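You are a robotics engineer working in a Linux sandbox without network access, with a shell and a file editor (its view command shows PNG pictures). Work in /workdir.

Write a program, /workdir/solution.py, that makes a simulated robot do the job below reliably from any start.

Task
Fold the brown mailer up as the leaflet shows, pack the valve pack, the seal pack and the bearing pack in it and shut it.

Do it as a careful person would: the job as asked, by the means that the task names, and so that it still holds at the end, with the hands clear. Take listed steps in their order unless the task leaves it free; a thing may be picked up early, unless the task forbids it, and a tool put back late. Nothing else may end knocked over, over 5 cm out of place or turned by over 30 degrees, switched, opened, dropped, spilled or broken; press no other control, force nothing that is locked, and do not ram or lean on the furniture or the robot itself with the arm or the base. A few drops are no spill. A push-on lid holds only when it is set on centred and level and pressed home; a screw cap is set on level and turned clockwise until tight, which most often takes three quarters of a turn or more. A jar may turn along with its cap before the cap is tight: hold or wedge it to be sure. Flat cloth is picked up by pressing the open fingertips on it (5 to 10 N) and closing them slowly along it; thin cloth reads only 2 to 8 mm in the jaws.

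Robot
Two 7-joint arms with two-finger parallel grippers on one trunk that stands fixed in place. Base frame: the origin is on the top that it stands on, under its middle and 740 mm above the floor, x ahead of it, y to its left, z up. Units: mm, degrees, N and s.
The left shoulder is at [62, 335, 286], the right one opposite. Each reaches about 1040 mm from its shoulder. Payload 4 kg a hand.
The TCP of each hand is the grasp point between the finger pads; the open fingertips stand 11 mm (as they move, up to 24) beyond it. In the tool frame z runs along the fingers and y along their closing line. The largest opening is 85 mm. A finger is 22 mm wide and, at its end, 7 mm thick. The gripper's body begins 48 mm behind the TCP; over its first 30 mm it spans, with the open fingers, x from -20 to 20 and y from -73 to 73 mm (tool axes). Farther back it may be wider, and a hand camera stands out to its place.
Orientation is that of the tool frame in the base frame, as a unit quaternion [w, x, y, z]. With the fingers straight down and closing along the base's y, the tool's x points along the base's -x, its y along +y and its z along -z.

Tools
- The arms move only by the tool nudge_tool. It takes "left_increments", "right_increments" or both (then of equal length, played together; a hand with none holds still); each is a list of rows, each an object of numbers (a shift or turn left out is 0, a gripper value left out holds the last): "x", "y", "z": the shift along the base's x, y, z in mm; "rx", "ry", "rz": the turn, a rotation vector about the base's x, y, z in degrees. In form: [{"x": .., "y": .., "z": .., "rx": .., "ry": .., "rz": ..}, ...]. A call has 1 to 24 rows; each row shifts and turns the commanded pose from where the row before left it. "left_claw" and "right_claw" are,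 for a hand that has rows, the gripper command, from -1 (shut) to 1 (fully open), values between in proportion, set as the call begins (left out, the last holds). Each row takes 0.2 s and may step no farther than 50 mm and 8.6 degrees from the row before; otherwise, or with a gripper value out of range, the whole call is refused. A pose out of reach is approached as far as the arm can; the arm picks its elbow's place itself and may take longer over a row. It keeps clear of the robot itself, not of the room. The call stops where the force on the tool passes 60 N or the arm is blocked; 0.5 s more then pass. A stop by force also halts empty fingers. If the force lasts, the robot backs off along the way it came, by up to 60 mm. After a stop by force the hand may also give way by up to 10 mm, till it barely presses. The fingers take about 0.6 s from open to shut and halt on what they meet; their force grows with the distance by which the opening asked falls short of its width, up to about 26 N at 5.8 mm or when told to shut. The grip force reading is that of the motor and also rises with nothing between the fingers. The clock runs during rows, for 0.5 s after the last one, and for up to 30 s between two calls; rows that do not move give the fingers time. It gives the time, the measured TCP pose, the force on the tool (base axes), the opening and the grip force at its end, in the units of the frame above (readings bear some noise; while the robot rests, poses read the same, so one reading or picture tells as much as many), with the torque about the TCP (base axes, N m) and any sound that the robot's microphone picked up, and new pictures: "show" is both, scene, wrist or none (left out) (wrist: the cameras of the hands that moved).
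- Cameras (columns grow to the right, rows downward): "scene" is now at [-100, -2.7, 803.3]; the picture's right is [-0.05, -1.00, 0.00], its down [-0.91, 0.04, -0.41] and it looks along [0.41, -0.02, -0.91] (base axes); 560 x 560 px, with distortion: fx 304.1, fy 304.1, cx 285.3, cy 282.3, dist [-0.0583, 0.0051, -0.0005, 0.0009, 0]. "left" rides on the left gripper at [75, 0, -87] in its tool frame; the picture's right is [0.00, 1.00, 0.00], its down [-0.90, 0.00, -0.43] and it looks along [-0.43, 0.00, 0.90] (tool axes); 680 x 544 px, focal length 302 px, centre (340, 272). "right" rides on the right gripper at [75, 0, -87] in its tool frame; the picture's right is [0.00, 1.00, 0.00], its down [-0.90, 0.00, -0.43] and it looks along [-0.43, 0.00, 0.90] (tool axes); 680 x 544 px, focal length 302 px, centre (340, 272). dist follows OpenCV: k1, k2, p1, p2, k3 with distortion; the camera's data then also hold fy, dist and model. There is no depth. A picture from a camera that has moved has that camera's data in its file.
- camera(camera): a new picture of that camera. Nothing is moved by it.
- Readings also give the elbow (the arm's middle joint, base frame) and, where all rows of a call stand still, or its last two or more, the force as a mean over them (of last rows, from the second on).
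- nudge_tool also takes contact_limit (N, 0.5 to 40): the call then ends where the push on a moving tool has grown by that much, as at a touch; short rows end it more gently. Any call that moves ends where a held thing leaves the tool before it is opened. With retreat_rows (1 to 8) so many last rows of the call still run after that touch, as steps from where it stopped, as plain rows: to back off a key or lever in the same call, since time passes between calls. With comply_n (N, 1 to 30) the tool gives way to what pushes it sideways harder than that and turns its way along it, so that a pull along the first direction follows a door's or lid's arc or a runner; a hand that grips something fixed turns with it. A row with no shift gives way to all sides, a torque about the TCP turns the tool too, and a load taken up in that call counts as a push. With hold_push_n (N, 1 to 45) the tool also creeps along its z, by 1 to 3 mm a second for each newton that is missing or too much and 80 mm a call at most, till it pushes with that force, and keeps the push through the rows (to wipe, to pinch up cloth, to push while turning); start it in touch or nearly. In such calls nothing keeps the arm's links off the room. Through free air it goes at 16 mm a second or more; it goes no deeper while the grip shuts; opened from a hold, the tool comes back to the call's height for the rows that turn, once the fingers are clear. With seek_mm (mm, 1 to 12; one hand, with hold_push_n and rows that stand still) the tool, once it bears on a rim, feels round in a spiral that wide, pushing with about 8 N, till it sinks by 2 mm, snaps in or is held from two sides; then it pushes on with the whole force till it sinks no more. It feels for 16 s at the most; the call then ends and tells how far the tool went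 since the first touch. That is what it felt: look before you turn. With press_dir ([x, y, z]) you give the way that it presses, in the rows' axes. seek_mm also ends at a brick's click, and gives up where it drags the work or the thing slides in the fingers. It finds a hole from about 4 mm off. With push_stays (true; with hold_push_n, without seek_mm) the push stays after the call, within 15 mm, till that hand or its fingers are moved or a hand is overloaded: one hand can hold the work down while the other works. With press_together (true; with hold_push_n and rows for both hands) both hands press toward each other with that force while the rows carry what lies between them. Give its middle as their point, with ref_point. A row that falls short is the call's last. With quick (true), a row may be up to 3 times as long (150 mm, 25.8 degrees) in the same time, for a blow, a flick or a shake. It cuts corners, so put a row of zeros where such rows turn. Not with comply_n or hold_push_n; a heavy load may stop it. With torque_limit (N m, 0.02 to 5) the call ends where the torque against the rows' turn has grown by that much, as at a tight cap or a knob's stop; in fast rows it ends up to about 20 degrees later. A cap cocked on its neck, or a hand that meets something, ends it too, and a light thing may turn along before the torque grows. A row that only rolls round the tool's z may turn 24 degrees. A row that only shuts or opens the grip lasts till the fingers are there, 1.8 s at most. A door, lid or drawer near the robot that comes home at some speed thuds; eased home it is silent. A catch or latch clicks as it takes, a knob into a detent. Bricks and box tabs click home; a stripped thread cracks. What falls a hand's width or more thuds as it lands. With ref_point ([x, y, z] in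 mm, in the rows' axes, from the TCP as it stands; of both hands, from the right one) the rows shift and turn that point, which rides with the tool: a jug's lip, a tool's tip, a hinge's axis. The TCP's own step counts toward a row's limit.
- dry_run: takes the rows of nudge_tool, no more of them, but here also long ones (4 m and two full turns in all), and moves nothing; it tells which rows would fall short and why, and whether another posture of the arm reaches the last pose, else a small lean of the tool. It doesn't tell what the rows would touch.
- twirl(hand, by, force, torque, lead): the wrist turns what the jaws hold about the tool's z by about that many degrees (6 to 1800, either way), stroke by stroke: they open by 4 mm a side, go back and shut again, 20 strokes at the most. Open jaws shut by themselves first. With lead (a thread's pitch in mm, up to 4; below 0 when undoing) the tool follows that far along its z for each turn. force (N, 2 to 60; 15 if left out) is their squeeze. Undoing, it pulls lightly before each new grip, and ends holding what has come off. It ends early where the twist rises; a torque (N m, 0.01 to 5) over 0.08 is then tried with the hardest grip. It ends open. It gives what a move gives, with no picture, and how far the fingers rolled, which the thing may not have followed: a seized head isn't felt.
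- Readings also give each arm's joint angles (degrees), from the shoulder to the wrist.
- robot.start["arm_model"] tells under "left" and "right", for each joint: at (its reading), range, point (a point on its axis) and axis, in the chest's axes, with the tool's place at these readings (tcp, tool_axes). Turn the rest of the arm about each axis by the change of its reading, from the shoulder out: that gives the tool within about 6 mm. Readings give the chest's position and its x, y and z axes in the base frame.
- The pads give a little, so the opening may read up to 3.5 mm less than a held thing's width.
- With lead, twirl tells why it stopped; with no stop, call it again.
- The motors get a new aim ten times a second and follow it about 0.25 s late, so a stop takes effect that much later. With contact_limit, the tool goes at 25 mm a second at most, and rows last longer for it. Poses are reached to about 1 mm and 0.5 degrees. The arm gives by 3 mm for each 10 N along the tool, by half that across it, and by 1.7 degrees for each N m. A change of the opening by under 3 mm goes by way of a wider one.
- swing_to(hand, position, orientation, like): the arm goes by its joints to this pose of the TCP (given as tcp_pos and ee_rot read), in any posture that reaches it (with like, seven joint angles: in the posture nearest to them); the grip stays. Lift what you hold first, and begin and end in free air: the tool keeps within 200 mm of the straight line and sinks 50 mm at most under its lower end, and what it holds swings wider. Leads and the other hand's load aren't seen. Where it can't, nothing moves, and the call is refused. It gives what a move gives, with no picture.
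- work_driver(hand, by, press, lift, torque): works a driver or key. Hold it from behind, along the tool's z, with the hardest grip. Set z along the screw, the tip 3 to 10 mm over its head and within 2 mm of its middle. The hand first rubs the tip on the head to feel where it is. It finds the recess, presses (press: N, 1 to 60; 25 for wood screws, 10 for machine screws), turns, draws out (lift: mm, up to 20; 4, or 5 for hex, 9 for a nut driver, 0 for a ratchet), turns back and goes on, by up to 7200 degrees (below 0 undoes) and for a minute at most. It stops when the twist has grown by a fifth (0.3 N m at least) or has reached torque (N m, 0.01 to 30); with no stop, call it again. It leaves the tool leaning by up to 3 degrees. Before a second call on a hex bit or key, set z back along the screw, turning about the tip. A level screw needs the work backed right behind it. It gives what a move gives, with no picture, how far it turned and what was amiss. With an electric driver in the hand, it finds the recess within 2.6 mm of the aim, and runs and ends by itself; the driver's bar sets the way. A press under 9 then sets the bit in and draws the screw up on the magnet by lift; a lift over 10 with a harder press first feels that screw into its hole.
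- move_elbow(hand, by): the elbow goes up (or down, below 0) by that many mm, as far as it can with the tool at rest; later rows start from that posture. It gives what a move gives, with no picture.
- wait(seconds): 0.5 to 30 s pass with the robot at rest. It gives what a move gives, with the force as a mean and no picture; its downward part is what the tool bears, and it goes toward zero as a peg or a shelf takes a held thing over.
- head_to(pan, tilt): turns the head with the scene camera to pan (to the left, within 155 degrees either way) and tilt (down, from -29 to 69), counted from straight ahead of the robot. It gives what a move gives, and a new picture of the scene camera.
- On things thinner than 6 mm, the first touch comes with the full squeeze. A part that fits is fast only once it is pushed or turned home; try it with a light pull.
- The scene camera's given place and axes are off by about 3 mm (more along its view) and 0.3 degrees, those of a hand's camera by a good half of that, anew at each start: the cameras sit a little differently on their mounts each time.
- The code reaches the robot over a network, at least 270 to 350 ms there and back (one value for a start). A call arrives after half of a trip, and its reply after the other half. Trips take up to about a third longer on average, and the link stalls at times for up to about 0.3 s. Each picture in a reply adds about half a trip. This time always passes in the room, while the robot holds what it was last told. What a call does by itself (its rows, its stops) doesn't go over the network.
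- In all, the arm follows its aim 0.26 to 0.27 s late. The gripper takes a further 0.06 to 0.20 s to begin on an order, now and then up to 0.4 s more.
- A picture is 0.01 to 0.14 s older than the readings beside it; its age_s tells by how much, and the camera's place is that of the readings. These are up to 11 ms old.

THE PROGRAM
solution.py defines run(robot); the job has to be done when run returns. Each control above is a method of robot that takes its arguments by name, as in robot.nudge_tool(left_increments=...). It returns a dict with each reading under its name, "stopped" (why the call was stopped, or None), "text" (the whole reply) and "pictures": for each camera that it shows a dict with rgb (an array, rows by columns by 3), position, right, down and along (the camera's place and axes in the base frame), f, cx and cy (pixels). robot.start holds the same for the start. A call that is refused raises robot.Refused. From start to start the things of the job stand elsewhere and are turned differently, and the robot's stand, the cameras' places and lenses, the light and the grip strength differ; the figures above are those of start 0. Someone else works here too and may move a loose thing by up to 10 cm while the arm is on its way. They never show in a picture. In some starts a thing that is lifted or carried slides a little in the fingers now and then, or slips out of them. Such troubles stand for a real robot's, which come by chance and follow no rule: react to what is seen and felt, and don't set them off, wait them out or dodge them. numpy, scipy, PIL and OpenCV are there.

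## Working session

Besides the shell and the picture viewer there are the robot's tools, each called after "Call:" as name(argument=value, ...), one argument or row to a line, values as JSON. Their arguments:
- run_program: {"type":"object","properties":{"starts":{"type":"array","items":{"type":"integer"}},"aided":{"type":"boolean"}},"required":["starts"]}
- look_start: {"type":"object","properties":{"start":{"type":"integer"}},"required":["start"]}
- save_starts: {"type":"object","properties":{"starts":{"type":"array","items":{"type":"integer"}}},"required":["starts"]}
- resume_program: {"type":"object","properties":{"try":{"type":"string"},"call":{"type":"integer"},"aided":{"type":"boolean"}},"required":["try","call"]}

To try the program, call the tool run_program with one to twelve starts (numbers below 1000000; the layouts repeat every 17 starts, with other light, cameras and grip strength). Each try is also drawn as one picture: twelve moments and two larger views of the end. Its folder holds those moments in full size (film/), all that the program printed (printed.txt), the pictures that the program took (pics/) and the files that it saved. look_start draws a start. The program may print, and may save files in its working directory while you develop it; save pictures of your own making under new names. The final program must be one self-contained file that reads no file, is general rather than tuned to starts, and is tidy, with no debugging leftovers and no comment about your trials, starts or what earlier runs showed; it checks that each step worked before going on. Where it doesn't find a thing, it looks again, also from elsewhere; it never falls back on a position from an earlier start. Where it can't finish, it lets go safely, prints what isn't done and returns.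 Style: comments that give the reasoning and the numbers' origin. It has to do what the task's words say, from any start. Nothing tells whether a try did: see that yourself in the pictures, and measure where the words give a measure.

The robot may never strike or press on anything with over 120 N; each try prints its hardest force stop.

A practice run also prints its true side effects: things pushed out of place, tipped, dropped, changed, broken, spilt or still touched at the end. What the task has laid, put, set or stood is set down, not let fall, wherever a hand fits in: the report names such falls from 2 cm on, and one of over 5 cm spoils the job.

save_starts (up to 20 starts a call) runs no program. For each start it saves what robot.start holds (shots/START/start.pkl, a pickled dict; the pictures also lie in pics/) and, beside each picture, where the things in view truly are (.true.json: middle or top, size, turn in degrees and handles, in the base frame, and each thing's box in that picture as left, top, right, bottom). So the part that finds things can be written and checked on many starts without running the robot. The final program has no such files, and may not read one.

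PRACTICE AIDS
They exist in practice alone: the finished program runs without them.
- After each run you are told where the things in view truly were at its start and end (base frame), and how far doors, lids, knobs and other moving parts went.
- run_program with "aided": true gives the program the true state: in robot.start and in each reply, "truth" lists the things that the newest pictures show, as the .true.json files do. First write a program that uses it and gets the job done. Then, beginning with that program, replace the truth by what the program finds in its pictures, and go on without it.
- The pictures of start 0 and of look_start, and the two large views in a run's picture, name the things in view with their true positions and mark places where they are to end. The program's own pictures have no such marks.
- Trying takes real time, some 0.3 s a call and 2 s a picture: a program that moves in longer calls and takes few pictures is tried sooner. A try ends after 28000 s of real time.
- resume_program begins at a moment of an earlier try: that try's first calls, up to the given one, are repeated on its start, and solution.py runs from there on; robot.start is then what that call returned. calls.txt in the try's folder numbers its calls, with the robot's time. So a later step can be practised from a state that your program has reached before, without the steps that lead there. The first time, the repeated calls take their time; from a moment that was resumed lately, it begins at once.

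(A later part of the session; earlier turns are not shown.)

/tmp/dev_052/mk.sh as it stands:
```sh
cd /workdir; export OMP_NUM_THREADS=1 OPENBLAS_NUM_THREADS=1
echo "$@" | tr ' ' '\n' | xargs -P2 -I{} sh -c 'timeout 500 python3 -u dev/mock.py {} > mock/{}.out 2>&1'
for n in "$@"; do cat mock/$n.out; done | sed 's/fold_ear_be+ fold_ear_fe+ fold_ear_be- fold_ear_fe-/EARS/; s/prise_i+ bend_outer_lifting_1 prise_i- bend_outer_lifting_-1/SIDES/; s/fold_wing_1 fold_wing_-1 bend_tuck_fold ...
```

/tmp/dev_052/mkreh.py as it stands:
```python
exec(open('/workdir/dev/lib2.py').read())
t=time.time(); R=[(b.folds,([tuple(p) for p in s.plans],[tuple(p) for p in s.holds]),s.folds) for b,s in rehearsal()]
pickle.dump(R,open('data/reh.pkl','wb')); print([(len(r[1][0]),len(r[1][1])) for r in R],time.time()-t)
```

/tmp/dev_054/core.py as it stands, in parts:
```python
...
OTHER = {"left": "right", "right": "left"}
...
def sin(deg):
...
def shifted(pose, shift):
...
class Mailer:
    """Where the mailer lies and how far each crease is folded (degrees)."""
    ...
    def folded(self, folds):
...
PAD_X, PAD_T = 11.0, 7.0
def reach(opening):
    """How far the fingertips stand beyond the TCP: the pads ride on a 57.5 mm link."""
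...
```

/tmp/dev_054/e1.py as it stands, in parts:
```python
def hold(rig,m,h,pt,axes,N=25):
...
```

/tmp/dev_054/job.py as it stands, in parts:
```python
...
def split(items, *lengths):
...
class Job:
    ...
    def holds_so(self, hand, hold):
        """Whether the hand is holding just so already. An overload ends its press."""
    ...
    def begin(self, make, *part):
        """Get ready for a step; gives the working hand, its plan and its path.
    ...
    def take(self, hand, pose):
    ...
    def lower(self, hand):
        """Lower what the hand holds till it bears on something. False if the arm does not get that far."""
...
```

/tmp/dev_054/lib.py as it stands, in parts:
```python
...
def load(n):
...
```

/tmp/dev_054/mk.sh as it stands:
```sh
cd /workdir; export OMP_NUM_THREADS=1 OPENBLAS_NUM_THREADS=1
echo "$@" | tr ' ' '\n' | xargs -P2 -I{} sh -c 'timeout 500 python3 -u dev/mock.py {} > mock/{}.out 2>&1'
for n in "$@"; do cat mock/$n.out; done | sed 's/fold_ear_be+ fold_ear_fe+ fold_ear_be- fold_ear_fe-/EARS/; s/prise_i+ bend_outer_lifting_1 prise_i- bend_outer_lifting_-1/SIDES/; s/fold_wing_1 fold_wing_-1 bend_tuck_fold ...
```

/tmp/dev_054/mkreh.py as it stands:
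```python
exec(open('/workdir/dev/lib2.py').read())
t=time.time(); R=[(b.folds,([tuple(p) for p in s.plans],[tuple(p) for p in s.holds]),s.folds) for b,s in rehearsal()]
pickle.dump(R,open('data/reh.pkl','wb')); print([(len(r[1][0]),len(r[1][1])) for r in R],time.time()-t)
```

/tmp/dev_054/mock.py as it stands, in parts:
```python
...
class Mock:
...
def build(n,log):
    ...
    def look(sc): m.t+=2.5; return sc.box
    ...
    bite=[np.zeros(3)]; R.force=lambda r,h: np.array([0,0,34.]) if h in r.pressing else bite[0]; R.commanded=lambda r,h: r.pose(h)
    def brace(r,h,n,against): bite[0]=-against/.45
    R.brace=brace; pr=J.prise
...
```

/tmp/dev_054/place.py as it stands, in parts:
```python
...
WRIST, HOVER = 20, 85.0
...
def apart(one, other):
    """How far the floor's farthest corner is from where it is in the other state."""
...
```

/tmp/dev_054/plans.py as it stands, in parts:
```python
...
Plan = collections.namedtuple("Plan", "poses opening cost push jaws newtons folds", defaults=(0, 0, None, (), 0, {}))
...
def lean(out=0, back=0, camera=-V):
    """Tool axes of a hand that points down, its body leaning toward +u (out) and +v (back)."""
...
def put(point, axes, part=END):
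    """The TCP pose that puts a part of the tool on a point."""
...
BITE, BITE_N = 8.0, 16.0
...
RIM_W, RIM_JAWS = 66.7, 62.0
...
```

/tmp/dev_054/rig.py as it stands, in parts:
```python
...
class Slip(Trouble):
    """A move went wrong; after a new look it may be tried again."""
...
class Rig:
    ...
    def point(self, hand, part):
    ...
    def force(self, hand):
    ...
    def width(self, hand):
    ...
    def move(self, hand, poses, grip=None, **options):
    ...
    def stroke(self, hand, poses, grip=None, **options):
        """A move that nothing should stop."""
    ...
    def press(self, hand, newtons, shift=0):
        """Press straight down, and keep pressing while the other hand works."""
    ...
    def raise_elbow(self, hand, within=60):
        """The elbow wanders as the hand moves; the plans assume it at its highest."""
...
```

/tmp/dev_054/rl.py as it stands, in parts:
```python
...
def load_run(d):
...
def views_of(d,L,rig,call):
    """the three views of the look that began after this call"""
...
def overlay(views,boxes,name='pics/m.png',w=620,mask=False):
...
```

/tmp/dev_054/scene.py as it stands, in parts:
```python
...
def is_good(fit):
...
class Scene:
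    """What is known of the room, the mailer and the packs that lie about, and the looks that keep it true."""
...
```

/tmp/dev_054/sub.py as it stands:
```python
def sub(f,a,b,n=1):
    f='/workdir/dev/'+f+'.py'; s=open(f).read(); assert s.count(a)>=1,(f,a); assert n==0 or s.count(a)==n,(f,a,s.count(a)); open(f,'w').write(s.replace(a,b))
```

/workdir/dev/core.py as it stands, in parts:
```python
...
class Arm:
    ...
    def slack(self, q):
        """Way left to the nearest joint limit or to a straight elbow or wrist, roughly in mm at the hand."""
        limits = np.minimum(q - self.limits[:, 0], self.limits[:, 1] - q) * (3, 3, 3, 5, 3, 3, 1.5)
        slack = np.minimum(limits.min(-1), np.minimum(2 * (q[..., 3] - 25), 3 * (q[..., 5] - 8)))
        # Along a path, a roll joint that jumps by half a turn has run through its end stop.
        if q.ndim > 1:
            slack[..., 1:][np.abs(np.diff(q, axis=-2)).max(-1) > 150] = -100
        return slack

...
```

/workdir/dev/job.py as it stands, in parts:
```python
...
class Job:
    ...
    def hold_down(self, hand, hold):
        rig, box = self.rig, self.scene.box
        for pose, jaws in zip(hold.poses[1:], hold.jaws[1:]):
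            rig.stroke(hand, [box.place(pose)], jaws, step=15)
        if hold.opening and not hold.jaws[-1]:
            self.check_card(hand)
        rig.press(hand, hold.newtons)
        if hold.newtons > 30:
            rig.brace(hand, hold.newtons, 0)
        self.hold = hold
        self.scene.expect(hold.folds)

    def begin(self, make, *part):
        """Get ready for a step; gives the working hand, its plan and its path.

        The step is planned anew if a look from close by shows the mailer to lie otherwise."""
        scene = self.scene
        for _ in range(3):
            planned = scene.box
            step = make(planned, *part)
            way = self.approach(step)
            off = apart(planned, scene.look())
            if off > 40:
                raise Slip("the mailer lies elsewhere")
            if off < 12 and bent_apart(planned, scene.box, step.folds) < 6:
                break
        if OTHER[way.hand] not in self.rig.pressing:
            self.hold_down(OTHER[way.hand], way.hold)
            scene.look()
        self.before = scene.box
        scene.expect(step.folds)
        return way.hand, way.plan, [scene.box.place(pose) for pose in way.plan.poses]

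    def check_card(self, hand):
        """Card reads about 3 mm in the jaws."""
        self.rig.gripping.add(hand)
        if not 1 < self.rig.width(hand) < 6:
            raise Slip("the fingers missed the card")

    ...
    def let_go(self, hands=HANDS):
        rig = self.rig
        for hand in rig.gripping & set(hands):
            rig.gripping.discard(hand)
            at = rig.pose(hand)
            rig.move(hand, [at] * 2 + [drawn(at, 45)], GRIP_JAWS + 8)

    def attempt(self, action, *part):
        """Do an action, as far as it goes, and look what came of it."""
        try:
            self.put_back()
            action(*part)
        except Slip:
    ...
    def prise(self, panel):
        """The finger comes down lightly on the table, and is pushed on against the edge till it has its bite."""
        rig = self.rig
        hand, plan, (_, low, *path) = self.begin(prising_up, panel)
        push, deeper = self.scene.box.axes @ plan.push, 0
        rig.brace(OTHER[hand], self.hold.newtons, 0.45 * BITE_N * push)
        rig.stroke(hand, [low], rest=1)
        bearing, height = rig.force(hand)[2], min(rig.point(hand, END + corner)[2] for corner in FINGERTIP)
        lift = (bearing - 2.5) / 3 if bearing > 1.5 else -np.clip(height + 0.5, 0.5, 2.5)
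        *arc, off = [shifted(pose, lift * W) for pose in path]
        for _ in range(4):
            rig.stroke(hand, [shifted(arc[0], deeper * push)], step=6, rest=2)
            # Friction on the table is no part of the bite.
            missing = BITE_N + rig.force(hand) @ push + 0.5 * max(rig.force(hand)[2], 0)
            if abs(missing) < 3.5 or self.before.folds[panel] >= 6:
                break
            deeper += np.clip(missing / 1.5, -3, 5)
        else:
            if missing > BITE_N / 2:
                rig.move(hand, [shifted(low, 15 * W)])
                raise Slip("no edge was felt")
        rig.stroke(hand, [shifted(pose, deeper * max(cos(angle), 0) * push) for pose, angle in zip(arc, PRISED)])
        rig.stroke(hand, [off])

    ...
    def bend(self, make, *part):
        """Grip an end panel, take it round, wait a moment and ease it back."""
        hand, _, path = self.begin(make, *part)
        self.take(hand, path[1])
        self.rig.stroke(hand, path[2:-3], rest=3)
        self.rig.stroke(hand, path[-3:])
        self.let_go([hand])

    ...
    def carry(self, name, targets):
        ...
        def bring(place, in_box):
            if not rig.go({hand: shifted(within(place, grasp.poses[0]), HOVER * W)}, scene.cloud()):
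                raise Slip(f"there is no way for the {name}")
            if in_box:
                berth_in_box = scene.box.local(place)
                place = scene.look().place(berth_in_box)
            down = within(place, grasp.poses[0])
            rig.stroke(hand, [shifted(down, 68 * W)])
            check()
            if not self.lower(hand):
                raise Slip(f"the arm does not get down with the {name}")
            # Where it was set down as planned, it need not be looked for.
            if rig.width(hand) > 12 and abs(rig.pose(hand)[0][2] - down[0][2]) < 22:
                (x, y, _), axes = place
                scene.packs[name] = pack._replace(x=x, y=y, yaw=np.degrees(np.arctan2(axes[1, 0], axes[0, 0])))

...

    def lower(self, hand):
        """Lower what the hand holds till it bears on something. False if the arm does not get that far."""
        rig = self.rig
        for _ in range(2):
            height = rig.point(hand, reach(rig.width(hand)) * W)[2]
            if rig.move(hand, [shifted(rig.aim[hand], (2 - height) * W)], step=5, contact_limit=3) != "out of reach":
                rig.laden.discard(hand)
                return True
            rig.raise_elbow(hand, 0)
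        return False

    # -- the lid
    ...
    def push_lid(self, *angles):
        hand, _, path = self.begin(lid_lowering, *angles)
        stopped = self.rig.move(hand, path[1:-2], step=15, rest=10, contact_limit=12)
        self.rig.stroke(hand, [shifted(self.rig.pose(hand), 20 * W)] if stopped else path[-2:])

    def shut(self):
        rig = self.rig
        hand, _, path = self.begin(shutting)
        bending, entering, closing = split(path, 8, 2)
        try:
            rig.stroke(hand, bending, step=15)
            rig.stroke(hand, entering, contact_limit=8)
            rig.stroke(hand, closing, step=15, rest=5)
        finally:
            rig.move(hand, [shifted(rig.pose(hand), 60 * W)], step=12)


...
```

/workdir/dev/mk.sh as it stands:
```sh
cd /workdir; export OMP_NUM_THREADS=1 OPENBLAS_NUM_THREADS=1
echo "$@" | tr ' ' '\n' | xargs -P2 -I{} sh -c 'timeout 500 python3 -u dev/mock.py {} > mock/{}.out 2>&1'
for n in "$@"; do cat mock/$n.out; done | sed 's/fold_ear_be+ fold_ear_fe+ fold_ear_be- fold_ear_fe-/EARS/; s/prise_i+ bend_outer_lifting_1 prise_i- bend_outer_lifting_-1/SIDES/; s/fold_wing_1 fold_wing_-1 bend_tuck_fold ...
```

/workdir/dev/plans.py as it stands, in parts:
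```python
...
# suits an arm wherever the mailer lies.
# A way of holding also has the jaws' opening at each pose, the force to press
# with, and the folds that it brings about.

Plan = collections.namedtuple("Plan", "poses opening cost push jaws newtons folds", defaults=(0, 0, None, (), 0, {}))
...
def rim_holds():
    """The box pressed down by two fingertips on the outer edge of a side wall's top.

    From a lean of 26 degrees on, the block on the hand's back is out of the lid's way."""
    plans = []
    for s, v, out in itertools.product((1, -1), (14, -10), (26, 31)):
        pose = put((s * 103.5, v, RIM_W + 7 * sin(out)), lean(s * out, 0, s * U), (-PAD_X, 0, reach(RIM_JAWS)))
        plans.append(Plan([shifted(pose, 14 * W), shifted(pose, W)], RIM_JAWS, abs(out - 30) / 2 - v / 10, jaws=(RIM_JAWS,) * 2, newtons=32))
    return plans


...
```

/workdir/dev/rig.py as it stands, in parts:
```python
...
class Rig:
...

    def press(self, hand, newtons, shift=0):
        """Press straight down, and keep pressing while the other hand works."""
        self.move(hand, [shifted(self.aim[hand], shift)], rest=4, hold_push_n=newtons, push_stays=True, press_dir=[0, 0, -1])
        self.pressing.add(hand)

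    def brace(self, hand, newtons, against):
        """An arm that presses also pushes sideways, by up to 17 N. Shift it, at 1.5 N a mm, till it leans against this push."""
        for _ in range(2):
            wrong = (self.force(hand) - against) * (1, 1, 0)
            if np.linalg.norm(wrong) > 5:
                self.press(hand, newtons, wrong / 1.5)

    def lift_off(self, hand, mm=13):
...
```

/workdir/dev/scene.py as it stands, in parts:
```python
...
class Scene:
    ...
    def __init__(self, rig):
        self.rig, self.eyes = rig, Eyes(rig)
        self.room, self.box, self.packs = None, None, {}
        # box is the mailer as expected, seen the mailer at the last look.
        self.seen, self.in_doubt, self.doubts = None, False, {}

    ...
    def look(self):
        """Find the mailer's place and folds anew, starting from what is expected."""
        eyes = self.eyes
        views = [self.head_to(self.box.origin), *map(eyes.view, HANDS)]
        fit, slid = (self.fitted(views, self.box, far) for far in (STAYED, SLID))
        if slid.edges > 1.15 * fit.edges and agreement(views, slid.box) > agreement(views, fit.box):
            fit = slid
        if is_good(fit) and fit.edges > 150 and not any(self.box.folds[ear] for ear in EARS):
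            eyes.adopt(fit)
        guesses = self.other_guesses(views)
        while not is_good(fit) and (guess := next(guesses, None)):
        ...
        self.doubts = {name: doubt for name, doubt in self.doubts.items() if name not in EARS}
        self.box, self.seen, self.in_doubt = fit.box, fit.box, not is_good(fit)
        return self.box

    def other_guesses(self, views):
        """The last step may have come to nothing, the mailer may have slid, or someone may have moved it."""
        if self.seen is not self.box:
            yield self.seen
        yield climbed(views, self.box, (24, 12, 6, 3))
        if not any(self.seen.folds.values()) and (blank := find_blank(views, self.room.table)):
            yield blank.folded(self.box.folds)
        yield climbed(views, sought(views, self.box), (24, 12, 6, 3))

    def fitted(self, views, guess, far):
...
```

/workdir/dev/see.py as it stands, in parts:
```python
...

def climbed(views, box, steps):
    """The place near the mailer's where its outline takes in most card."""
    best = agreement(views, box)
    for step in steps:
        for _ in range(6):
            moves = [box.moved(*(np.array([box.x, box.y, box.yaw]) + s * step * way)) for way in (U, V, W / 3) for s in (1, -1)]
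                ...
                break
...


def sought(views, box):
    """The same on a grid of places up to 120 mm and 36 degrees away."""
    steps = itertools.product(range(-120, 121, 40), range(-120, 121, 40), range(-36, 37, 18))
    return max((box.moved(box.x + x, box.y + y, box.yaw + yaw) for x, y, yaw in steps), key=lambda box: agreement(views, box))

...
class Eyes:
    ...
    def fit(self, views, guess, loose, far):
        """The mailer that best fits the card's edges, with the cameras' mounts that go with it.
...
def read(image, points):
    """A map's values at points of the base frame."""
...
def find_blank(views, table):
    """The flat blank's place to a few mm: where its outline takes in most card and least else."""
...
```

```bash
cd /workdir; python3 - <<'EOF'
import pickle,numpy as np
for n in range(17):
    f=f'/workdir/data/scene{n}.pkl'; d=pickle.load(open(f,'rb')); back=d['room']['back']; a=np.array([back[1],-back[0]]); h=d['table']['half']
    d['room']['walls']=[(back,h[1]+20),(-a,790.),(a,875.)]; pickle.dump(d,open(f,'wb'))
EOF
cat > dev/q33.py <<'EOF'
import pickle,sys,numpy as np,collections
R=collections.defaultdict(list)
for d in sys.argv[1:]:
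    L=pickle.load(open(f'/workdir/runs/{d}/log.pkl','rb')); rep=L['replies']
    for i,(c,n,k,x) in enumerate(rep):
        if n=='nudge_tool' and k.get('push_stays') and not rep[i-1][2].get('push_stays'):
            h='left' if 'left_increments' in k else 'right'
            j=i
            while rep[j+1][2].get('push_stays'): j+=1
            if rep[j+1][1]!='head_to': continue
            y=rep[j+1][3]; z0=rep[i-1][3][h+'_tcp_pos'][2]
            R[k['hold_push_n']].append((round(y[h+'_contact_force'][2],1),round(z0-y[h+'_tcp_pos'][2],1),d,c))
for k,v in R.items():
    print(k,len(v),'force',np.percentile([a[0] for a in v],(0,5,50,100)),'sink',np.percentile([a[1] for a in v],(0,50,95,100)))
    print('   ',[a for a in v if a[0]<k*.6 or a[1]>7])
EOF
python3 dev/q33.py $(ls runs | grep -E '^05[34]'); cat dev/dbg.py | sed -n 1,147p | cut -c1-260
```

```text
34 220 force [ 3.7 32.7 34.4 36.8] sink [0.5  1.7  3.81 5.  ]
    [(3.7, 2.7, '054_start64', 104)]
11 27 force [ 5.5   7.76 10.3  12.1 ] sink [0.3  1.6  4.82 9.9 ]
    [(5.5, 9.9, '053_start42', 272)]
12 30 force [10.6  10.88 12.1  13.3 ] sink [-0.3    0.     0.255  0.4  ]
    []
32 20 force [ 0.9   23.985 30.75  33.5  ] sink [ 2.1   5.   10.24 20.5 ]
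    [(0.9, 20.5, '054_start56', 450), (25.8, 9.7, '054_start56', 487), (25.2, 8.6, '054_start56', 510)]
10 3 force [ 8.6   8.77 10.3  10.4 ] sink [3.4  3.8  4.16 4.2 ]
    []


# ---- development helpers (not part of the final program)
import pickle, time, traceback, copy
np.set_printoptions(precision=1,suppress=True,linewidth=250)
MOCK=globals().get('MOCK',False)
OVERRIDE=globals().get('OVERRIDE',False)
NAMES={'front wall':'front','back wall':'back','lid':'lid','tuck flap':'tuck'}
for _s,_n in ((1,'right'),(-1,'left')):
    for _a,_b in (('front ear','front ear'),('back ear','back ear'),('outer wall','outer'),('wall top','top'),('inner wall','inner'),('lid wing','wing')): NAMES[f'{_n} {_a}']=(_b,_s)
def short(n): return n if isinstance(n,str) else ''.join(w[0] for w in n[0].split())+'+-'[n[1]<0]
class D: log=None; truth={}; fresh=set(); job=None; looks=[]; calls=0; brief=[]; seen={}; replies=[]; snaps={}
def say(*a,brief=False):
    line=' '.join(map(str,a))
    if D.log: D.log.write(line+'\n'); D.log.flush()
    if brief: D.brief.append(line)
def now(): return f"[{D.calls} {D.job.rig.reply['time_s']:.0f}s]"
class Rec:
    def __init__(s,r): s.r=r; s.start=r.start; s.Refused=r.Refused; s.note(r.start)
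    def note(s,x):
        if x.get('pictures'):
            for t in x.get('truth') or []:
                n=t['name'].replace('brown mailer ',''); D.truth[n]=t; D.fresh.add(n)
    def __getattr__(s,n):
        def f(**k):
            x=getattr(s.r,n)(**k); D.calls+=1; s.note(x)
            if not MOCK: D.replies.append((D.calls,n,k,{a:({c:{i:j for i,j in p.items() if i!='rgb'} for c,p in b.items()} if a=='pictures' and b else b) for a,b in x.items() if a!='arm_model'}))
            return x
        return f
def true_box(old):
    m=D.truth.get('brown mailer') if 'brown mailer' in D.fresh else None
    folds={NAMES[n]:t['now'] for n,t in D.truth.items() if n in NAMES and n in D.fresh}
    return (Mailer(*m['centre'][:2],m['yaw'],old.folds|folds) if m else old.folded(folds)),folds,m
def pack_box(b): return (b.x,b.y,b.yaw,dict(b.folds))
def tilt_of(p):
    a=p[1]; c=a[:,0]; return f"lean({np.degrees(np.arctan2(-a[0,2],-a[2,2])):.0f},{np.degrees(np.arcsin(np.clip(-a[1,2],-1,1))):.0f},{'+-'[int(c[np.abs(c[:2]).argmax()]<0)]}{'uv'[np.abs(c[:2]).argmax()]})@{(p[0]+a@END).round()}"
def wrapm(cls,name):
    def deco(f):
        old=getattr(cls,name); setattr(cls,name,lambda s,*a,**k: f(old,s,*a,**k))
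    return deco
FITS=[]
@wrapm(Eyes,'fit')
def _(old,s,*a,**k):
    f=old(s,*a,**k); FITS.append(f); return f
@wrapm(Scene,'look')
def _(old,s,*a,**k):
    if MOCK: return old(s,*a,**k)
    D.fresh=set(); del FITS[:]; c=D.calls; t=time.process_time()
    rec=dict(call=c,guess=pack_box(s.box),doubts=dict(s.doubts),mounts=s.eyes.mounts,doubt=s.eyes.doubt,levels=dict(s.eyes.levels))
    g=s.box; box=old(s,*a,**k); fit=next((f for f in FITS if f.box is box),FITS[-1]); T,folds,m=true_box(box)
    rec|=dict(fit=pack_box(box),true=pack_box(T),known=list(folds),floor=bool(m)); D.looks.append(rec)
    line=f"  look{now()} ({box.x:.0f},{box.y:.0f},{box.yaw:.0f}) shift {apart(g,box):.0f} edges {fit.edges} stray {fit.stray:.3f} n{len(FITS)} cpu {time.process_time()-t:.1f}"
    ch={n:a for n,a in box.folds.items() if abs(a-D.seen.get(n,0))>2.5 or rec['doubts'].get(n,0)>7}; D.seen|=ch
    line+=' '+' '.join(f"{short(n)}={a:.0f}"+(f"~{fit.spread[n]:.0f}" if fit.spread.get(n,0)>2.5 else '') for n,a in ch.items())
    if D.truth:
        bad={n:a for n,a in folds.items() if abs(a-box.folds[n])>3.5}
        line+=(f" | err {apart(T,box):.1f}"+(f" tilt {m['tilt']:.0f}" if m['tilt']>2 else '') if m else ' | nofloor')+''.join(f" {short(n)}:{box.folds[n]:.0f}/{a:.0f}" for n,a in bad.items())
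        if OVERRIDE:
            big={n:a for n,a in bad.items() if abs(a-box.folds[n])>9 and n[0]!='top' or n[0]=='top' and abs(a-box.folds[n])>25}
            if big or apart(T,box)>7:
                s.box=box=T.folded({n:0 for n in PANELS if n not in s.doubts and abs(T.folds[n])<6}); line+=' OVERRIDE'; D.brief.append(f'OVR{D.calls}')
    say(line); return box
@wrapm(Rig,'play')
def _(old,s,paths,*a,**k):
    r=old(s,paths,*a,**k); m=D.job.scene.box
    if m and not MOCK:
        extra=[l[:90] for l in s.reply['text'].split('\n') if any(w in l for w in ('sound','hear','click','reach','itself','crack'))]+[str(s.reply['stopped'])[:110]]*bool(s.reply['stopped'])
        say('   ',now(),*[f"{h[0]}{m.from_base(s.point(h,(0,0,reach(s.opening[h])))).round()} F{s.force(h)@m.axes} w{s.width(h)}" for h in paths],*extra)
    return r
@wrapm(Job,'approach')
def _(old,s,step):
    try: w=old(s,step)
    except Trouble as e:
        say('  approach failed:',e,len(step.plans),len(step.holds),[(round(p.score),p.hand) for p in s.chooser.pairings(step,s.scene.box)][:8]); raise
    say(f"  way{now()} {w.score:.0f}",w.hand,tilt_of(w.plan.poses[0]),'hold',tilt_of(w.hold.poses[-1])); return w
@wrapm(Chooser,'places')
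def _(old,s,box):
    t=time.process_time(); w,p=old(s,box); say('places',*[np.round([b.x,b.y,b.yaw]) for b in (box,w,p)],'cpu',round(time.process_time()-t)); return w,p
def pack_line(s,name):
    p=s.packs.get(name); t=D.truth.get(name) if name in D.fresh else None
    return f"{name} {p and np.round(p[:3])} {p and p.size} true {t and np.round([*t['centre'],t['yaw']])}"
@wrapm(Scene,'search')
def _(old,s,name,*a):
    D.fresh=set(); c=D.calls; r=old(s,name,*a); say('  search',now(),D.calls-c,pack_line(s,name)); return r
@wrapm(Job,'reach_over')
def _(old,s,*a):
    h,g,t=r=old(s,*a); say('  grasp',h,g.jaws,tilt_of(g.poses[0]),'to',t[0].round()); return r
@wrapm(Rig,'route')
def _(old,s,goals,*a):
    t=time.process_time(); r=old(s,goals,*a); t=time.process_time()-t
    if r is None:
        for h,p in goals.items():
            o=s.survey(OTHER[h],stack([s.pose(OTHER[h])]),0)[1]; say('   margins',h,s.margins(h,stack([s.pose(h)]),s.opening[h],o,a[0]),s.margins(h,stack([p]),s.opening[h],o,a[0]))
    if r is None or t>4: say('  route','FAILED' if r is None else 'slow',round(t),{h:p[0].round() for h,p in goals.items()})
    return r
@wrapm(Scene,'survey')
def _(old,s):
    old(s)
    for n in PACK_SIZES: say(' ',pack_line(s,n))
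    if not MOCK: pickle.dump(dict(table=vars(s.room.table),room={k:v for k,v in vars(s.room).items() if k!='table'},box=(s.box.x,s.box.y,s.box.yaw),packs={n:tuple(p) for n,p in s.packs.items()},reply={k:v for k,v in s.rig.reply.items() if k!='pictures'}),open(
def action(name):
    @wrapm(Job,name)
    def _(old,s,*a):
        label=' '.join([name]+[getattr(x,'__name__',None) or (short(x) if isinstance(x,(str,tuple)) and name not in('drag','tip_floor') else str(x) if isinstance(x,int) else '') for x in a]).strip()
        if name=='tip_floor': say('  tip',round(a[0].score),a[0].hand,tilt_of(a[0].plan.poses[1]),'hold',tilt_of(a[0].hold.poses[-1]))
        say(label,now()); D.brief.append(label.replace(' pack','').replace(' ','_'))
        try: return old(s,*a)
        except Trouble as e: say('  !!',type(e).__name__,e,now()); D.brief.append(f'!!({str(e)[:50]})@{D.calls}'); raise
for _n in 'swing prise haul drag tip_floor overfold fold_ear bend roll carry fold_wing shut push_lid stand_back'.split(): action(_n)
@wrapm(Rig,'raise_elbow')
def _(old,s,h,*x):
    c,t=D.calls,s.reply['time_s']; off=lambda: np.linalg.norm(s.arms[h].elbow(s.arms[h].joints(s.pose(h)))-s.reply[h+'_elbow']); a=off(); p=s.pose(h)
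    old(s,h,*x)
    if D.calls>c or a>60: say('    elbow',now(),h,round(a),'->',round(off()),f"{s.reply['time_s']-t:.1f}s tool {gap(p,s.pose(h))[0]:.1f}",s.reply['stopped'] or '')
def snap(j):
    sc,r=j.scene,j.rig
    if MOCK or not sc.box: return
    D.snaps[D.calls]=dict(box=pack_box(sc.box),work=j.work and pack_box(j.work),doubts=dict(sc.doubts),packs={n:tuple(p) for n,p in sc.packs.items()},eyes=(sc.eyes.mounts,sc.eyes.doubt,dict(sc.eyes.levels)),
        rig={k:copy.deepcopy(getattr(r,k)) for k in 'aim opening pressing gripping laden'.split()},hold=j.hold and tuple(j.hold),reply={k:v for k,v in r.reply.items() if k!='pictures'})
    D.snaps['taken']=j.taken
for _n in ('attempt','pack'):
    @wrapm(Job,_n)
    def _(old,s,*a):
        snap(s); return old(s,*a)
def restore(robot,folder,call):
    L=pickle.load(open(f'/workdir/runs/{folder}/log.pkl','rb')); d=L['snaps'][call]; S=pickle.load(open(f'/workdir/runs/{folder}/scene.pkl','rb')); pickle.dump(S,open('scene.pkl','wb'))
    robot.start=L['start']; D.calls=call
    j=Job(robot); sc,r=j.scene,j.rig; vars(r).update(d['rig']); r.reply=d['reply']; j.hold=d['hold'] and Plan(*d['hold']); j.taken=L['snaps']['taken']
    sc.room=Room.__new__(Room); vars(sc.room).update(S['room']); sc.room.table=Rectangle.__new__(Rectangle); vars(sc.room.table).update(S['table']); r.obstacles.append(lambda p: sc.room.gap(p))
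    sc.box=sc.seen=Mailer(*d['box']); j.work=d.get('work') and Mailer(*d['work']); sc.doubts=d['doubts']; sc.packs={n:Pack(*p) for n,p in d['packs'].items()}; sc.eyes.mounts,sc.eyes.doubt,sc.eyes.levels=d['eyes']; j.chooser=Chooser(r,sc.room)
    return j
def resumed(robot):
    j=restore(robot,*RESUME[:2])
    try: RESUME[2](j)
    except Trouble as e: print('Stopped',e)
    j.stand_back()
_run=resumed if 'RESUME' in globals() else run
_init=Job.__init__
def _keep(s,r): _init(s,r); D.job=s
Job.__init__=_keep
def run(robot):
    D.log=open(globals().get('LOG','log.txt'),'w'); t=time.process_time()
    try: _run(Rec(robot))
    except Exception: say(traceback.format_exc()); print(traceback.format_exc()[-900:])
    finally:
        if not MOCK: pickle.dump(dict(looks=D.looks,replies=D.replies,snaps=D.snaps,start={k:v for k,v in D.job.rig.robot.start.items() if k!='pictures'}),open('log.pkl','wb'))
        print(' '.join(D.brief[-globals().get('TAIL',8):]),now(),'cpu',round(time.process_time()-t))
```

```bash
cd /workdir; cat > /tmp/e3.py <<'EOF'
exec(open('dev/sub.py').read())
# slack
sub('core','np.minimum(2 * (q[..., 3] - 25), 3 * (q[..., 5] - 8))','np.minimum(1.5 * (q[..., 3] - 30), 2.5 * (q[..., 5] - 15))')
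# slanted press
sub('rig','''    def press(self, hand, newtons, shift=0):
        """Press straight down, and keep pressing while the other hand works."""
        self.move(hand, [shifted(self.aim[hand], shift)], rest=4, hold_push_n=newtons, push_stays=True, press_dir=[0, 0, -1])
        self.pressing.add(hand)

    def brace(self, hand, newtons, against):
        """An arm that presses also pushes sideways, by up to 17 N. Shift it, at 1.5 N a mm, till it leans against this push."""
        for _ in range(2):
            wrong = (self.force(hand) - against) * (1, 1, 0)
            if np.linalg.norm(wrong) > 5:
                self.press(hand, newtons, wrong / 1.5)
''','''    def press(self, hand, newtons, way, shift=0):
        """Press this way, and keep pressing while the other hand works."""
        self.move(hand, [shifted(self.aim[hand], shift)], rest=4, hold_push_n=newtons, push_stays=True, press_dir=way.tolist())
        self.pressing.add(hand)

    def brace(self, hand, newtons, way, against=0):
        """An arm that presses also pushes sideways, by up to 17 N. Shift it, at 1.5 N a mm, till it only leans against this push."""
        for _ in range(2):
            wrong = (self.force(hand) + newtons * way - against) * (1, 1, 0)
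            if np.linalg.norm(wrong) > 4.5:
                self.press(hand, newtons, way, wrong / 1.5)
''')
sub('job','''        rig.press(hand, hold.newtons)
        if hold.newtons > 30:
            rig.brace(hand, hold.newtons, 0)
''','''        way = -W if hold.push is None else box.axes @ hold.push
        rig.press(hand, hold.newtons, way)
        if hold.newtons > 30:
            rig.brace(hand, hold.newtons, way)
''')
sub('job','rig.brace(OTHER[hand], self.hold.newtons, 0.45 * BITE_N * push)','rig.brace(OTHER[hand], self.hold.newtons, -W, 0.45 * BITE_N * push)')
sub('plans','''    From a lean of 26 degrees on, the block on the hand's back is out of the lid's way."""
    plans = []
    for s, v, out in itertools.product((1, -1), (14, -10), (26, 31)):
        pose = put((s * 103.5, v, RIM_W + 7 * sin(out)), lean(s * out, 0, s * U), (-PAD_X, 0, reach(RIM_JAWS)))
        plans.append(Plan([shifted(pose, 14 * W), shifted(pose, W)], RIM_JAWS, abs(out - 30) / 2 - v / 10, jaws=(RIM_JAWS,) * 2, newtons=32))
''','''    From a lean of 26 degrees on, the block on the hand's back is out of the lid's way. Friction holds up to 25 degrees,
    both under the fingers and under the box, so the press slants inward by half the lean."""
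    plans = []
    for s, v, out in itertools.product((1, -1), (14, -10), (26, 30)):
        pose = put((s * 103, v, RIM_W + 7 * sin(out)), lean(s * out, 0, s * U), (-PAD_X, 0, reach(RIM_JAWS)))
        plans.append(Plan([shifted(pose, 14 * W), shifted(pose, W)], RIM_JAWS, (out - 26) / 2 - v / 10, lean(s * out / 2)[:, 2], (RIM_JAWS,) * 2, 32))
''')
sub('plans','''# A way of holding also has the jaws' opening at each pose, the force to press
# with, and the folds that it brings about.''','''# A way of holding also has the jaws' opening at each pose, the force to press
# with, and the folds that it brings about. push is the way in which a hand
# pushes, where that is not straight down.''')
# hold checks
sub('job','''            scene.look()
        self.before = scene.box
''','''            scene.look()
        self.check_hold(way.hand)
        self.before = scene.box
''')
sub('job','''    def check_card(self, hand):''','''    def check_hold(self, hand):
        if not self.holds_so(OTHER[hand], self.hold):
            raise Slip("the other hand has lost its hold")

    def check_card(self, hand):''')
sub('job','''        self.take(hand, path[1])
        self.rig.stroke(hand, path[2:-3], rest=3)''','''        self.take(hand, path[1])
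        self.check_hold(hand)
        self.rig.stroke(hand, path[2:-3], rest=3)''')
sub('job','''        hand, _, path = self.begin(lid_lowering, *angles)
        stopped = self.rig.move(hand, path[1:-2], step=15, rest=10, contact_limit=12)
        self.rig.stroke(hand, [shifted(self.rig.pose(hand), 20 * W)] if stopped else path[-2:])
''','''        rig = self.rig
        hand, _, path = self.begin(lid_lowering, *angles)
        try:
            for poses, rest in zip(split(path[1:-2], 3, 3), (0, 0, 10)):
                self.check_hold(hand)
                rig.stroke(hand, poses, step=15, rest=rest, contact_limit=12)
            rig.stroke(hand, path[-2:])
        except Slip:
            rig.move(hand, [shifted(rig.pose(hand), 20 * W)])
            raise
''')
sub('job','''            rig.stroke(hand, bending, step=15)
            rig.stroke(hand, entering, contact_limit=8)
''','''            rig.stroke(hand, bending, step=15)
            self.check_hold(hand)
            rig.stroke(hand, entering, contact_limit=8)
''')
# lowering packs
sub('job','''            if not self.lower(hand):
                raise Slip(f"the arm does not get down with the {name}")
            # Where it was set down as planned, it need not be looked for.
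            if rig.width(hand) > 12 and abs(rig.pose(hand)[0][2] - down[0][2]) < 22:
''','''            if not self.lower(hand, down[0][2]):
                rig.move(hand, [shifted(down, HOVER * W)])
                raise Slip(f"the {name} does not get down to its place")
            rig.laden.discard(hand)
            # Where it was set down as planned, it need not be looked for.
            if rig.width(hand) > 12:
''')
sub('job','''    def lower(self, hand):
        """Lower what the hand holds till it bears on something. False if the arm does not get that far."""
        rig = self.rig
        for _ in range(2):
            height = rig.point(hand, reach(rig.width(hand)) * W)[2]
            if rig.move(hand, [shifted(rig.aim[hand], (2 - height) * W)], step=5, contact_limit=3) != "out of reach":
                rig.laden.discard(hand)
                return True
            rig.raise_elbow(hand, 0)
        return False
''','''    def lower(self, hand, level=np.inf):
        """Lower what the hand holds till it bears on something. False if that is more than a pack's height over the level."""
        rig = self.rig
        for _ in range(2):
            height = rig.point(hand, reach(rig.width(hand)) * W)[2]
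            if rig.move(hand, [shifted(rig.aim[hand], (2 - height) * W)], step=5, contact_limit=3) == "out of reach":
                rig.raise_elbow(hand, 0)
            elif rig.pose(hand)[0][2] < level + 22:
                return True
        return False
''')
# vision recovery
sub('scene','''        # box is the mailer as expected, seen the mailer at the last look.''','''        # box is the mailer as expected, seen the mailer at the last look that fitted well.''')
sub('scene','''        self.box, self.seen, self.in_doubt = fit.box, fit.box, not is_good(fit)
''','''        self.box, self.in_doubt = fit.box, not is_good(fit)
        self.seen = self.seen if self.in_doubt else self.box
''')
sub('scene','''        if self.seen is not self.box:
            yield self.seen
        yield climbed(views, self.box, (24, 12, 6, 3))
        if not any(self.seen.folds.values()) and (blank := find_blank(views, self.room.table)):
            yield blank.folded(self.box.folds)
        yield climbed(views, sought(views, self.box), (24, 12, 6, 3))
''','''        earlier = [self.seen] * (self.seen is not self.box)
        yield from earlier
        yield climbed(views, self.box)
        if not any(self.seen.folds.values()) and (blank := find_blank(views, self.room.table)):
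            yield blank.folded(self.box.folds)
        for box in [self.box, *earlier]:
            yield climbed(views, sought(views, box))
''')
sub('see','''def climbed(views, box, steps):''','''def climbed(views, box):''')
sub('see','''    for step in steps:
        for _ in range(6):''','''    for step in (24, 12, 6, 3):
        for _ in range(6):''')
sub('see','''    """The same on a grid of places up to 120 mm and 36 degrees away."""
    steps = itertools.product(range(-120, 121, 40), range(-120, 121, 40), range(-36, 37, 18))''','''    """The same on a grid of places up to 135 mm and 66 degrees away."""
    steps = itertools.product(range(-135, 136, 45), range(-135, 136, 45), range(-66, 67, 22))''')
EOF
python3 /tmp/e3.py; grep -n "climbed" dev/*.py | grep -v '^dev/q' | head; sed -i 's/def brace(r,h,n,against): bite\[0\]=-against\/.45/def brace(r,h,n,way,against=np.zeros(3)): bite[0]=-against\/.45/' dev/mock.py; python3 dev/mkreh.py; grep -n "look" runs/054_start56/log.txt | tail -22 | cut -c1-220
```

```text
dev/scene.py:102:        yield climbed(views, self.box)
dev/scene.py:106:            yield climbed(views, sought(views, box))
dev/scene_050.py:84:                guess = climbed(views, sought(views, self.box) if wide else self.box, (24, 12, 6, 3))
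dev/see.py:146:def climbed(views, box):
dev/see_050.py:145:def climbed(views, box, steps):
[(160, 152), (43, 128), (118, 125), (44, 106), (114, 88), (10, 85), (7, 85), (10, 77), (7, 77), (6, 6), (6, 33), (70, 50), (70, 50), (36, 8), (72, 8), (36, 8)] 23.990140676498413
395:  look[485 976s] (305,238,66) shift 1 edges 454 stray 0.032 n2 cpu 1.7 w-=87~15 | err 1.7 t-:92/84 w-:87/97
398:  look[490 983s] (305,238,66) shift 0 edges 336 stray 0.034 n2 cpu 1.7 o+=93 w-=87~15 | err 7.3 t-:92/84 w-:87/97
404:  look[498 997s] (300,235,67) shift 6 edges 337 stray 0.032 n4 cpu 3.0 lid=2 tuck=50 w-=87~15 | err 3.2 t-:93/84 w-:87/97
414:  look[508 1017s] (299,233,67) shift 2 edges 305 stray 0.053 n2 cpu 2.0 lid=4 tuck=48 o+=90 o-=92 w-=87~15 | err 0.9 t-:93/84 lid:4/-0 w-:87/97
417:  look[513 1024s] (299,233,67) shift 0 edges 252 stray 0.020 n4 cpu 2.1 lid=1~3 tuck=42 w-=93~6 | err 7.1 tuck:42/47 t-:93/84
420:  look[518 1038s] (344,200,31) shift 129 edges 33 stray 0.145 n8 cpu 8.6 lid=52 w-=93~15 | err 136.4 tuck:41/54 t-:93/84 lid:52/4
424:  look[523 1055s] (365,206,7) shift 68 edges 75 stray 0.153 n6 cpu 4.8 lid=55 w-=34 | err 185.9 tuck:40/53 t-:93/84 lid:55/-0 w-:34/97
428:  look[527 1065s] (335,266,-28) shift 145 edges 119 stray 0.110 n6 cpu 5.5 front=90 lid=70 w-=-20~6 | err 231.2 tuck:40/62 t-:93/84 lid:70/-2 w-:-20/97
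430:  look[530 1073s] (334,266,-28) shift 0 edges 139 stray 0.110 n2 cpu 1.1 w-=-20~9 | err 231.2 tuck:41/62 t-:93/84 lid:71/-2 w-:-20/97
437:  look[537 1090s] (305,252,-20) shift 51 edges 48 stray 0.125 n4 cpu 6.1 back=86 o+=92 w-=-20~9 | err 222.2 t-:93/84 lid:71/-3 w-:-20/97 back:86/90
439:  look[540 1098s] (305,250,-20) shift 1 edges 52 stray 0.124 n4 cpu 5.5 front=88~3 w-=-20~9 | err 221.4 t-:93/84 lid:72/-3 w-:-20/97 back:85/90
443:  look[545 1113s] (314,278,-20) shift 30 edges 230 stray 0.169 n3 cpu 2.2 front=91 back=90 lid=76 w-=-20~9 | err 232.3 t-:93/84 lid:76/-0 w-:-20/97
448:  look[550 1128s] (405,315,-1) shift 135 edges 20 stray 0.107 n6 cpu 7.1 w-=-25~6 | err 138.7 tuck:41/54 t-:93/84 lid:75/2 w-:-25/100
450:  look[553 1138s] (406,315,-0) shift 3 edges 24 stray 0.093 n4 cpu 5.9 lid=71 tuck=38~3 w-=-19~4 | err 136.5 tuck:38/54 t-:92/84 lid:71/2 w-:-19/100
453:  look[557 1152s] (381,345,42) shift 129 edges 80 stray 0.185 n4 cpu 5.7 w-=-21~4 | err 67.7 tuck:40/54 t-:92/84 lid:70/2 w-:-21/97
460:  look[564 1176s] (363,346,60) shift 59 edges 61 stray 0.174 n4 cpu 2.9 lid=75 tuck=42~3 w-=35~9 | err 45.7 tuck:42/47 t-:92/83 lid:75/-4 w-:35/97
462:  look[567 1181s] (362,347,60) shift 1 edges 107 stray 0.147 n4 cpu 2.3 lid=80 w-=58 | err 46.6 tuck:40/47 t-:92/83 lid:80/-4 w-:58/97
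469:  look[574 1196s] (436,517,40) shift 220 edges 190 stray 0.109 n3 cpu 2.9 front=93~3 back=96 w-=67~3 | err 220.9 tuck:40/92 t-:93/83 lid:79/9 w+:95/85 w-:67/97 back:96/90
471:  look[577 1201s] (436,517,40) shift 1 edges 157 stray 0.105 n2 cpu 1.0  | err 221.3 tuck:40/92 t-:93/83 front:95/91 lid:77/9 w+:95/85 w-:67/97 back:96/90
475:  look[581 1210s] (438,458,-52) shift 238 edges 176 stray 0.063 n4 cpu 7.7  | err 254.6 tuck:41/70 t-:93/83 front:95/91 lid:78/7 w+:95/85 w-:67/97 back:95/91
477:  look[584 1220s] (438,458,-52) shift 0 edges 193 stray 0.057 n2 cpu 0.9 back=93 | err 254.7 tuck:43/70 t-:93/83 front:95/91 lid:79/7 w+:95/85 w-:68/97
481:  look[587 1225s] (438,458,-52) shift 0 edges 204 stray 0.043 n2 cpu 1.1 back=89 tuck=45~3 | err 254.7 tuck:45/70 t-:93/83 front:95/91 lid:81/7 w+:95/85 w-:68/97
```

```bash
cd /workdir; cat > dev/q34.py <<'EOF'
# replay looks: RUN call...
exec(open('/workdir/dev/rl.py').read())
d=sys.argv[1]; L,rig=load_run(d)
for call in map(int,sys.argv[2:]):
    lk,eyes,views=views_of(d,L,rig,call); prev=[l for l in L['looks'] if l['call']<call][-1]
    sc=Scene(rig); sc.eyes=eyes; sc.box=Mailer(*lk['guess']); sc.seen=Mailer(*prev['fit']); sc.doubts=dict(lk['doubts'])
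    it=iter(views); sc.head_to=lambda p: next(it); eyes.view=lambda h: next(it)
    t=time.time(); b=sc.look(); T=Mailer(*lk['true']); print(call,round(b.x),round(b.y),round(b.yaw),'true',round(T.x),round(T.y),round(T.yaw),'err',round(apart(b,T),1),sc.in_doubt,{n:(round(a),round(T.folds[n])) for n,a in b.folds.items() if abs(a-T.folds[n])>6},round(time.time()-t,1))
overlay(views,[b,T])
EOF
python3 dev/q34.py 054_start56 515; (sh dev/mk.sh 3 15 7 6 > /tmp/mk1.txt 2>&1 &)
```

```text
515 391 194 72 true 391 193 72 err 1.6 False {'tuck': (42, 54), ('top', -1): (93, 84)} 16.5
```

View /workdir/pics/m.png

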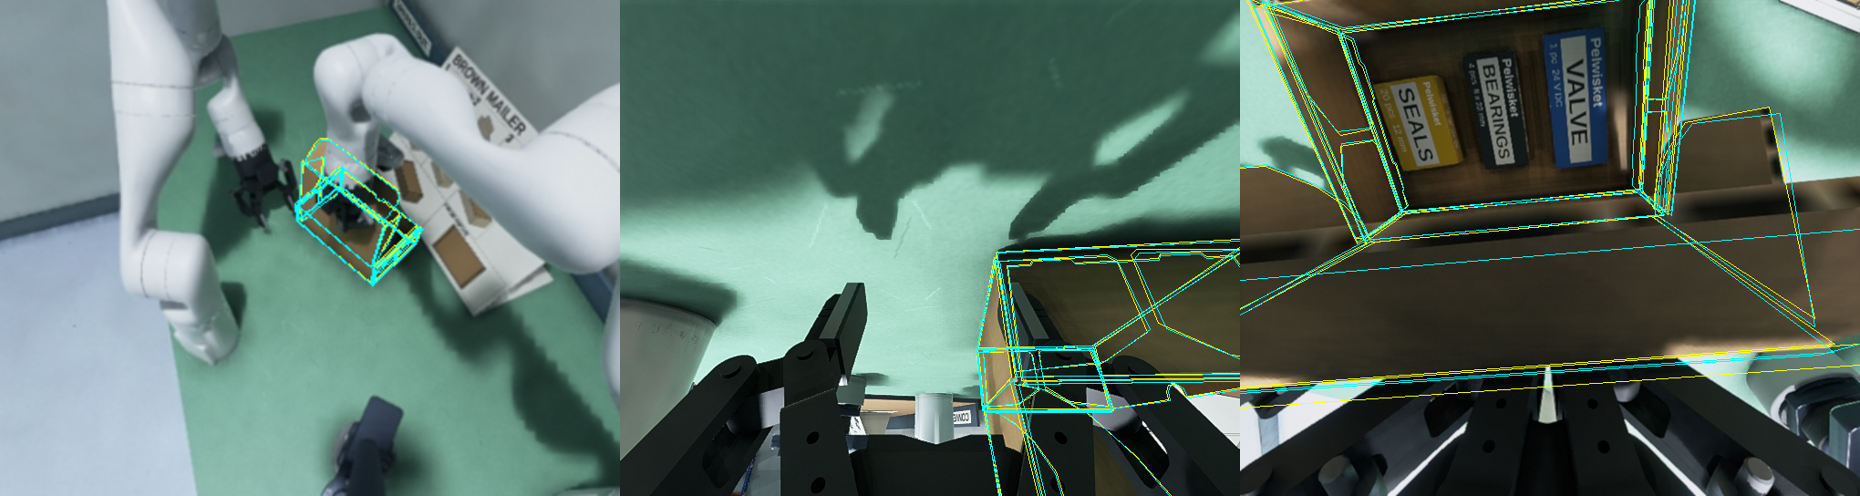

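```bash
cd /workdir; sleep 240; cat /tmp/mk1.txt; grep -h '^places' mock/{3,15,7,6}.txt
```

```text
places [222. 333. 111.] [345   0 102] [360.   3. 132.] cpu 16
places [289. 193. 108.] [345   0  78] [345.   0.  48.] cpu 10
places [197. 138. 110.] [345   0  78] [345.   0.  48.] cpu 10
places [ 127. -138.  268.] [305 -80 102] [342. 178. 102.] cpu 53
```

```bash
cd /workdir; sleep 20; cat /tmp/mk1.txt; ps aux | grep mock.py | grep -v grep | wc -l; tail -n 3 mock/{3,15,7,6}.out | cut -c1-400
```

```text
start 3: valve-sp seal-sp WALLS overfold EARS SIDES !! MOCK call 113 {'arms': (-6,)} roll_1 roll_-1 valve-IN seal-IN bearing-IN FLAPS push_lid shut stand_back [218 654s] cpu 66
start 15: seal-sp WALLS overfold EARS prise_i+ bend_outer_lifting_1 !! MOCK call 76 {'arms': (-6,)} prise_i- bend_outer_lifting_-1 !! MOCK call 90 {'arms': (-6,)} roll_1 roll_-1 valve-IN seal-IN bearing-IN FLAPS push_lid shut stand_back [192 590s] cpu 67
start 7: valve-sp seal-sp bearing-sp prise_front haul drag haul drag tip_floor drag overfold EARS prise_i+ bend_outer_lifting_1 !! MOCK call 104 {'arms': (-6,)} prise_i- bend_outer_lifting_-1 !! MOCK call 118 {'arms': (-6,)} roll_1 roll_-1 valve-IN seal-IN bearing-IN FLAPS push_lid shut stand_back [220 667s] cpu 67
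start 6: valve-sp seal-sp swing WALLS BOX valve-IN seal-IN bearing-IN FLAPS push_lid shut stand_back [228 714s] cpu 223
0
==> mock/3.out <==
start 3: carry_valve_spare_places carry_seal_spare_places prise_front haul drag tip_floor drag overfold fold_ear_be+ fold_ear_fe+ fold_ear_be- fold_ear_fe- prise_i+ bend_outer_lifting_1 prise_i- bend_outer_lifting_-1 !! MOCK call 113 {'arms': (-6,)} roll_1 roll_-1 carry_valve_berths carry_seal_berths carry_bearing_berths fold_wing_1 fold_wing_-1 bend_tuck_folding push_lid shut stand_back [218 654s

==> mock/15.out <==
start 15: carry_seal_spare_places prise_front haul drag tip_floor drag overfold fold_ear_be+ fold_ear_fe+ fold_ear_be- fold_ear_fe- prise_i+ bend_outer_lifting_1 !! MOCK call 76 {'arms': (-6,)} prise_i- bend_outer_lifting_-1 !! MOCK call 90 {'arms': (-6,)} roll_1 roll_-1 carry_valve_berths carry_seal_berths carry_bearing_berths fold_wing_1 fold_wing_-1 bend_tuck_folding push_lid shut stand_back [1

==> mock/7.out <==
start 7: carry_valve_spare_places carry_seal_spare_places carry_bearing_spare_places prise_front haul drag haul drag tip_floor drag overfold fold_ear_be+ fold_ear_fe+ fold_ear_be- fold_ear_fe- prise_i+ bend_outer_lifting_1 !! MOCK call 104 {'arms': (-6,)} prise_i- bend_outer_lifting_-1 !! MOCK call 118 {'arms': (-6,)} roll_1 roll_-1 carry_valve_berths carry_seal_berths carry_bearing_berths fold_wi

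==> mock/6.out <==
start 6: carry_valve_spare_places carry_seal_spare_places swing prise_front haul drag tip_floor drag overfold fold_ear_be+ fold_ear_fe+ fold_ear_be- fold_ear_fe- prise_i+ bend_outer_lifting_1 prise_i- bend_outer_lifting_-1 roll_1 roll_-1 carry_valve_berths carry_seal_berths carry_bearing_berths fold_wing_1 fold_wing_-1 bend_tuck_folding push_lid shut stand_back [228 714s] cpu 223
```

```bash
cd /workdir; sh dev/mk.sh 5 13 10 0 11 16; grep -h '^places' mock/{5,13,10,0,11,16}.txt
```

```text
start 5: valve-sp seal-sp bearing-sp prise_front haul drag haul drag tip_floor drag BOX valve-IN seal-IN bearing-IN fold_wing_1 fold_wing_-1 !! MOCK call 200 {'arms': (0,)} bend_tuck_folding push_lid shut stand_back [234 680s] cpu 103
start 13: valve-sp seal-sp bearing-sp prise_front haul drag haul drag tip_floor drag BOX valve-IN seal-IN bearing-IN FLAPS push_lid shut stand_back [237 692s] cpu 97
start 10: valve-sp seal-sp swing prise_front haul drag haul drag tip_floor drag overfold EARS SIDES !! MOCK call 125 {'arms': (-6,)} roll_1 roll_-1 valve-IN seal-IN bearing-IN FLAPS push_lid shut stand_back [219 677s] cpu 225
start 0: seal-sp WALLS overfold EARS SIDES !! MOCK call 99 {'arms': (-6,)} roll_1 roll_-1 valve-IN seal-IN bearing-IN FLAPS push_lid shut stand_back [203 616s] cpu 72
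start 11: WALLS overfold EARS SIDES !! MOCK call 87 {'arms': (-6,)} roll_1 roll_-1 valve-IN seal-IN bearing-IN FLAPS push_lid shut stand_back [191 593s] cpu 73
start 16: bearing-sp WALLS overfold EARS SIDES !! MOCK call 97 {'arms': (-6,)} roll_1 roll_-1 valve-IN seal-IN bearing-IN FLAPS push_lid shut stand_back [203 618s] cpu 73
places [252. 397. 200.] [345 280  54] [436. 430.  99.] cpu 48
places [246. 448. 213.] [305 240  66] [432. 414.  96.] cpu 42
places [ 185. -153.  275.] [345 -40  78] [367.  63.  78.] cpu 39
places [253. -21.  82.] [345   0 102] [345.   0. 132.] cpu 17
places [ 233. -239.   81.] [325 -40 102] [ 347. -143.   87.] cpu 25
places [ 249. -282.  110.] [345   0 102] [345.   0. 132.] cpu 13
```

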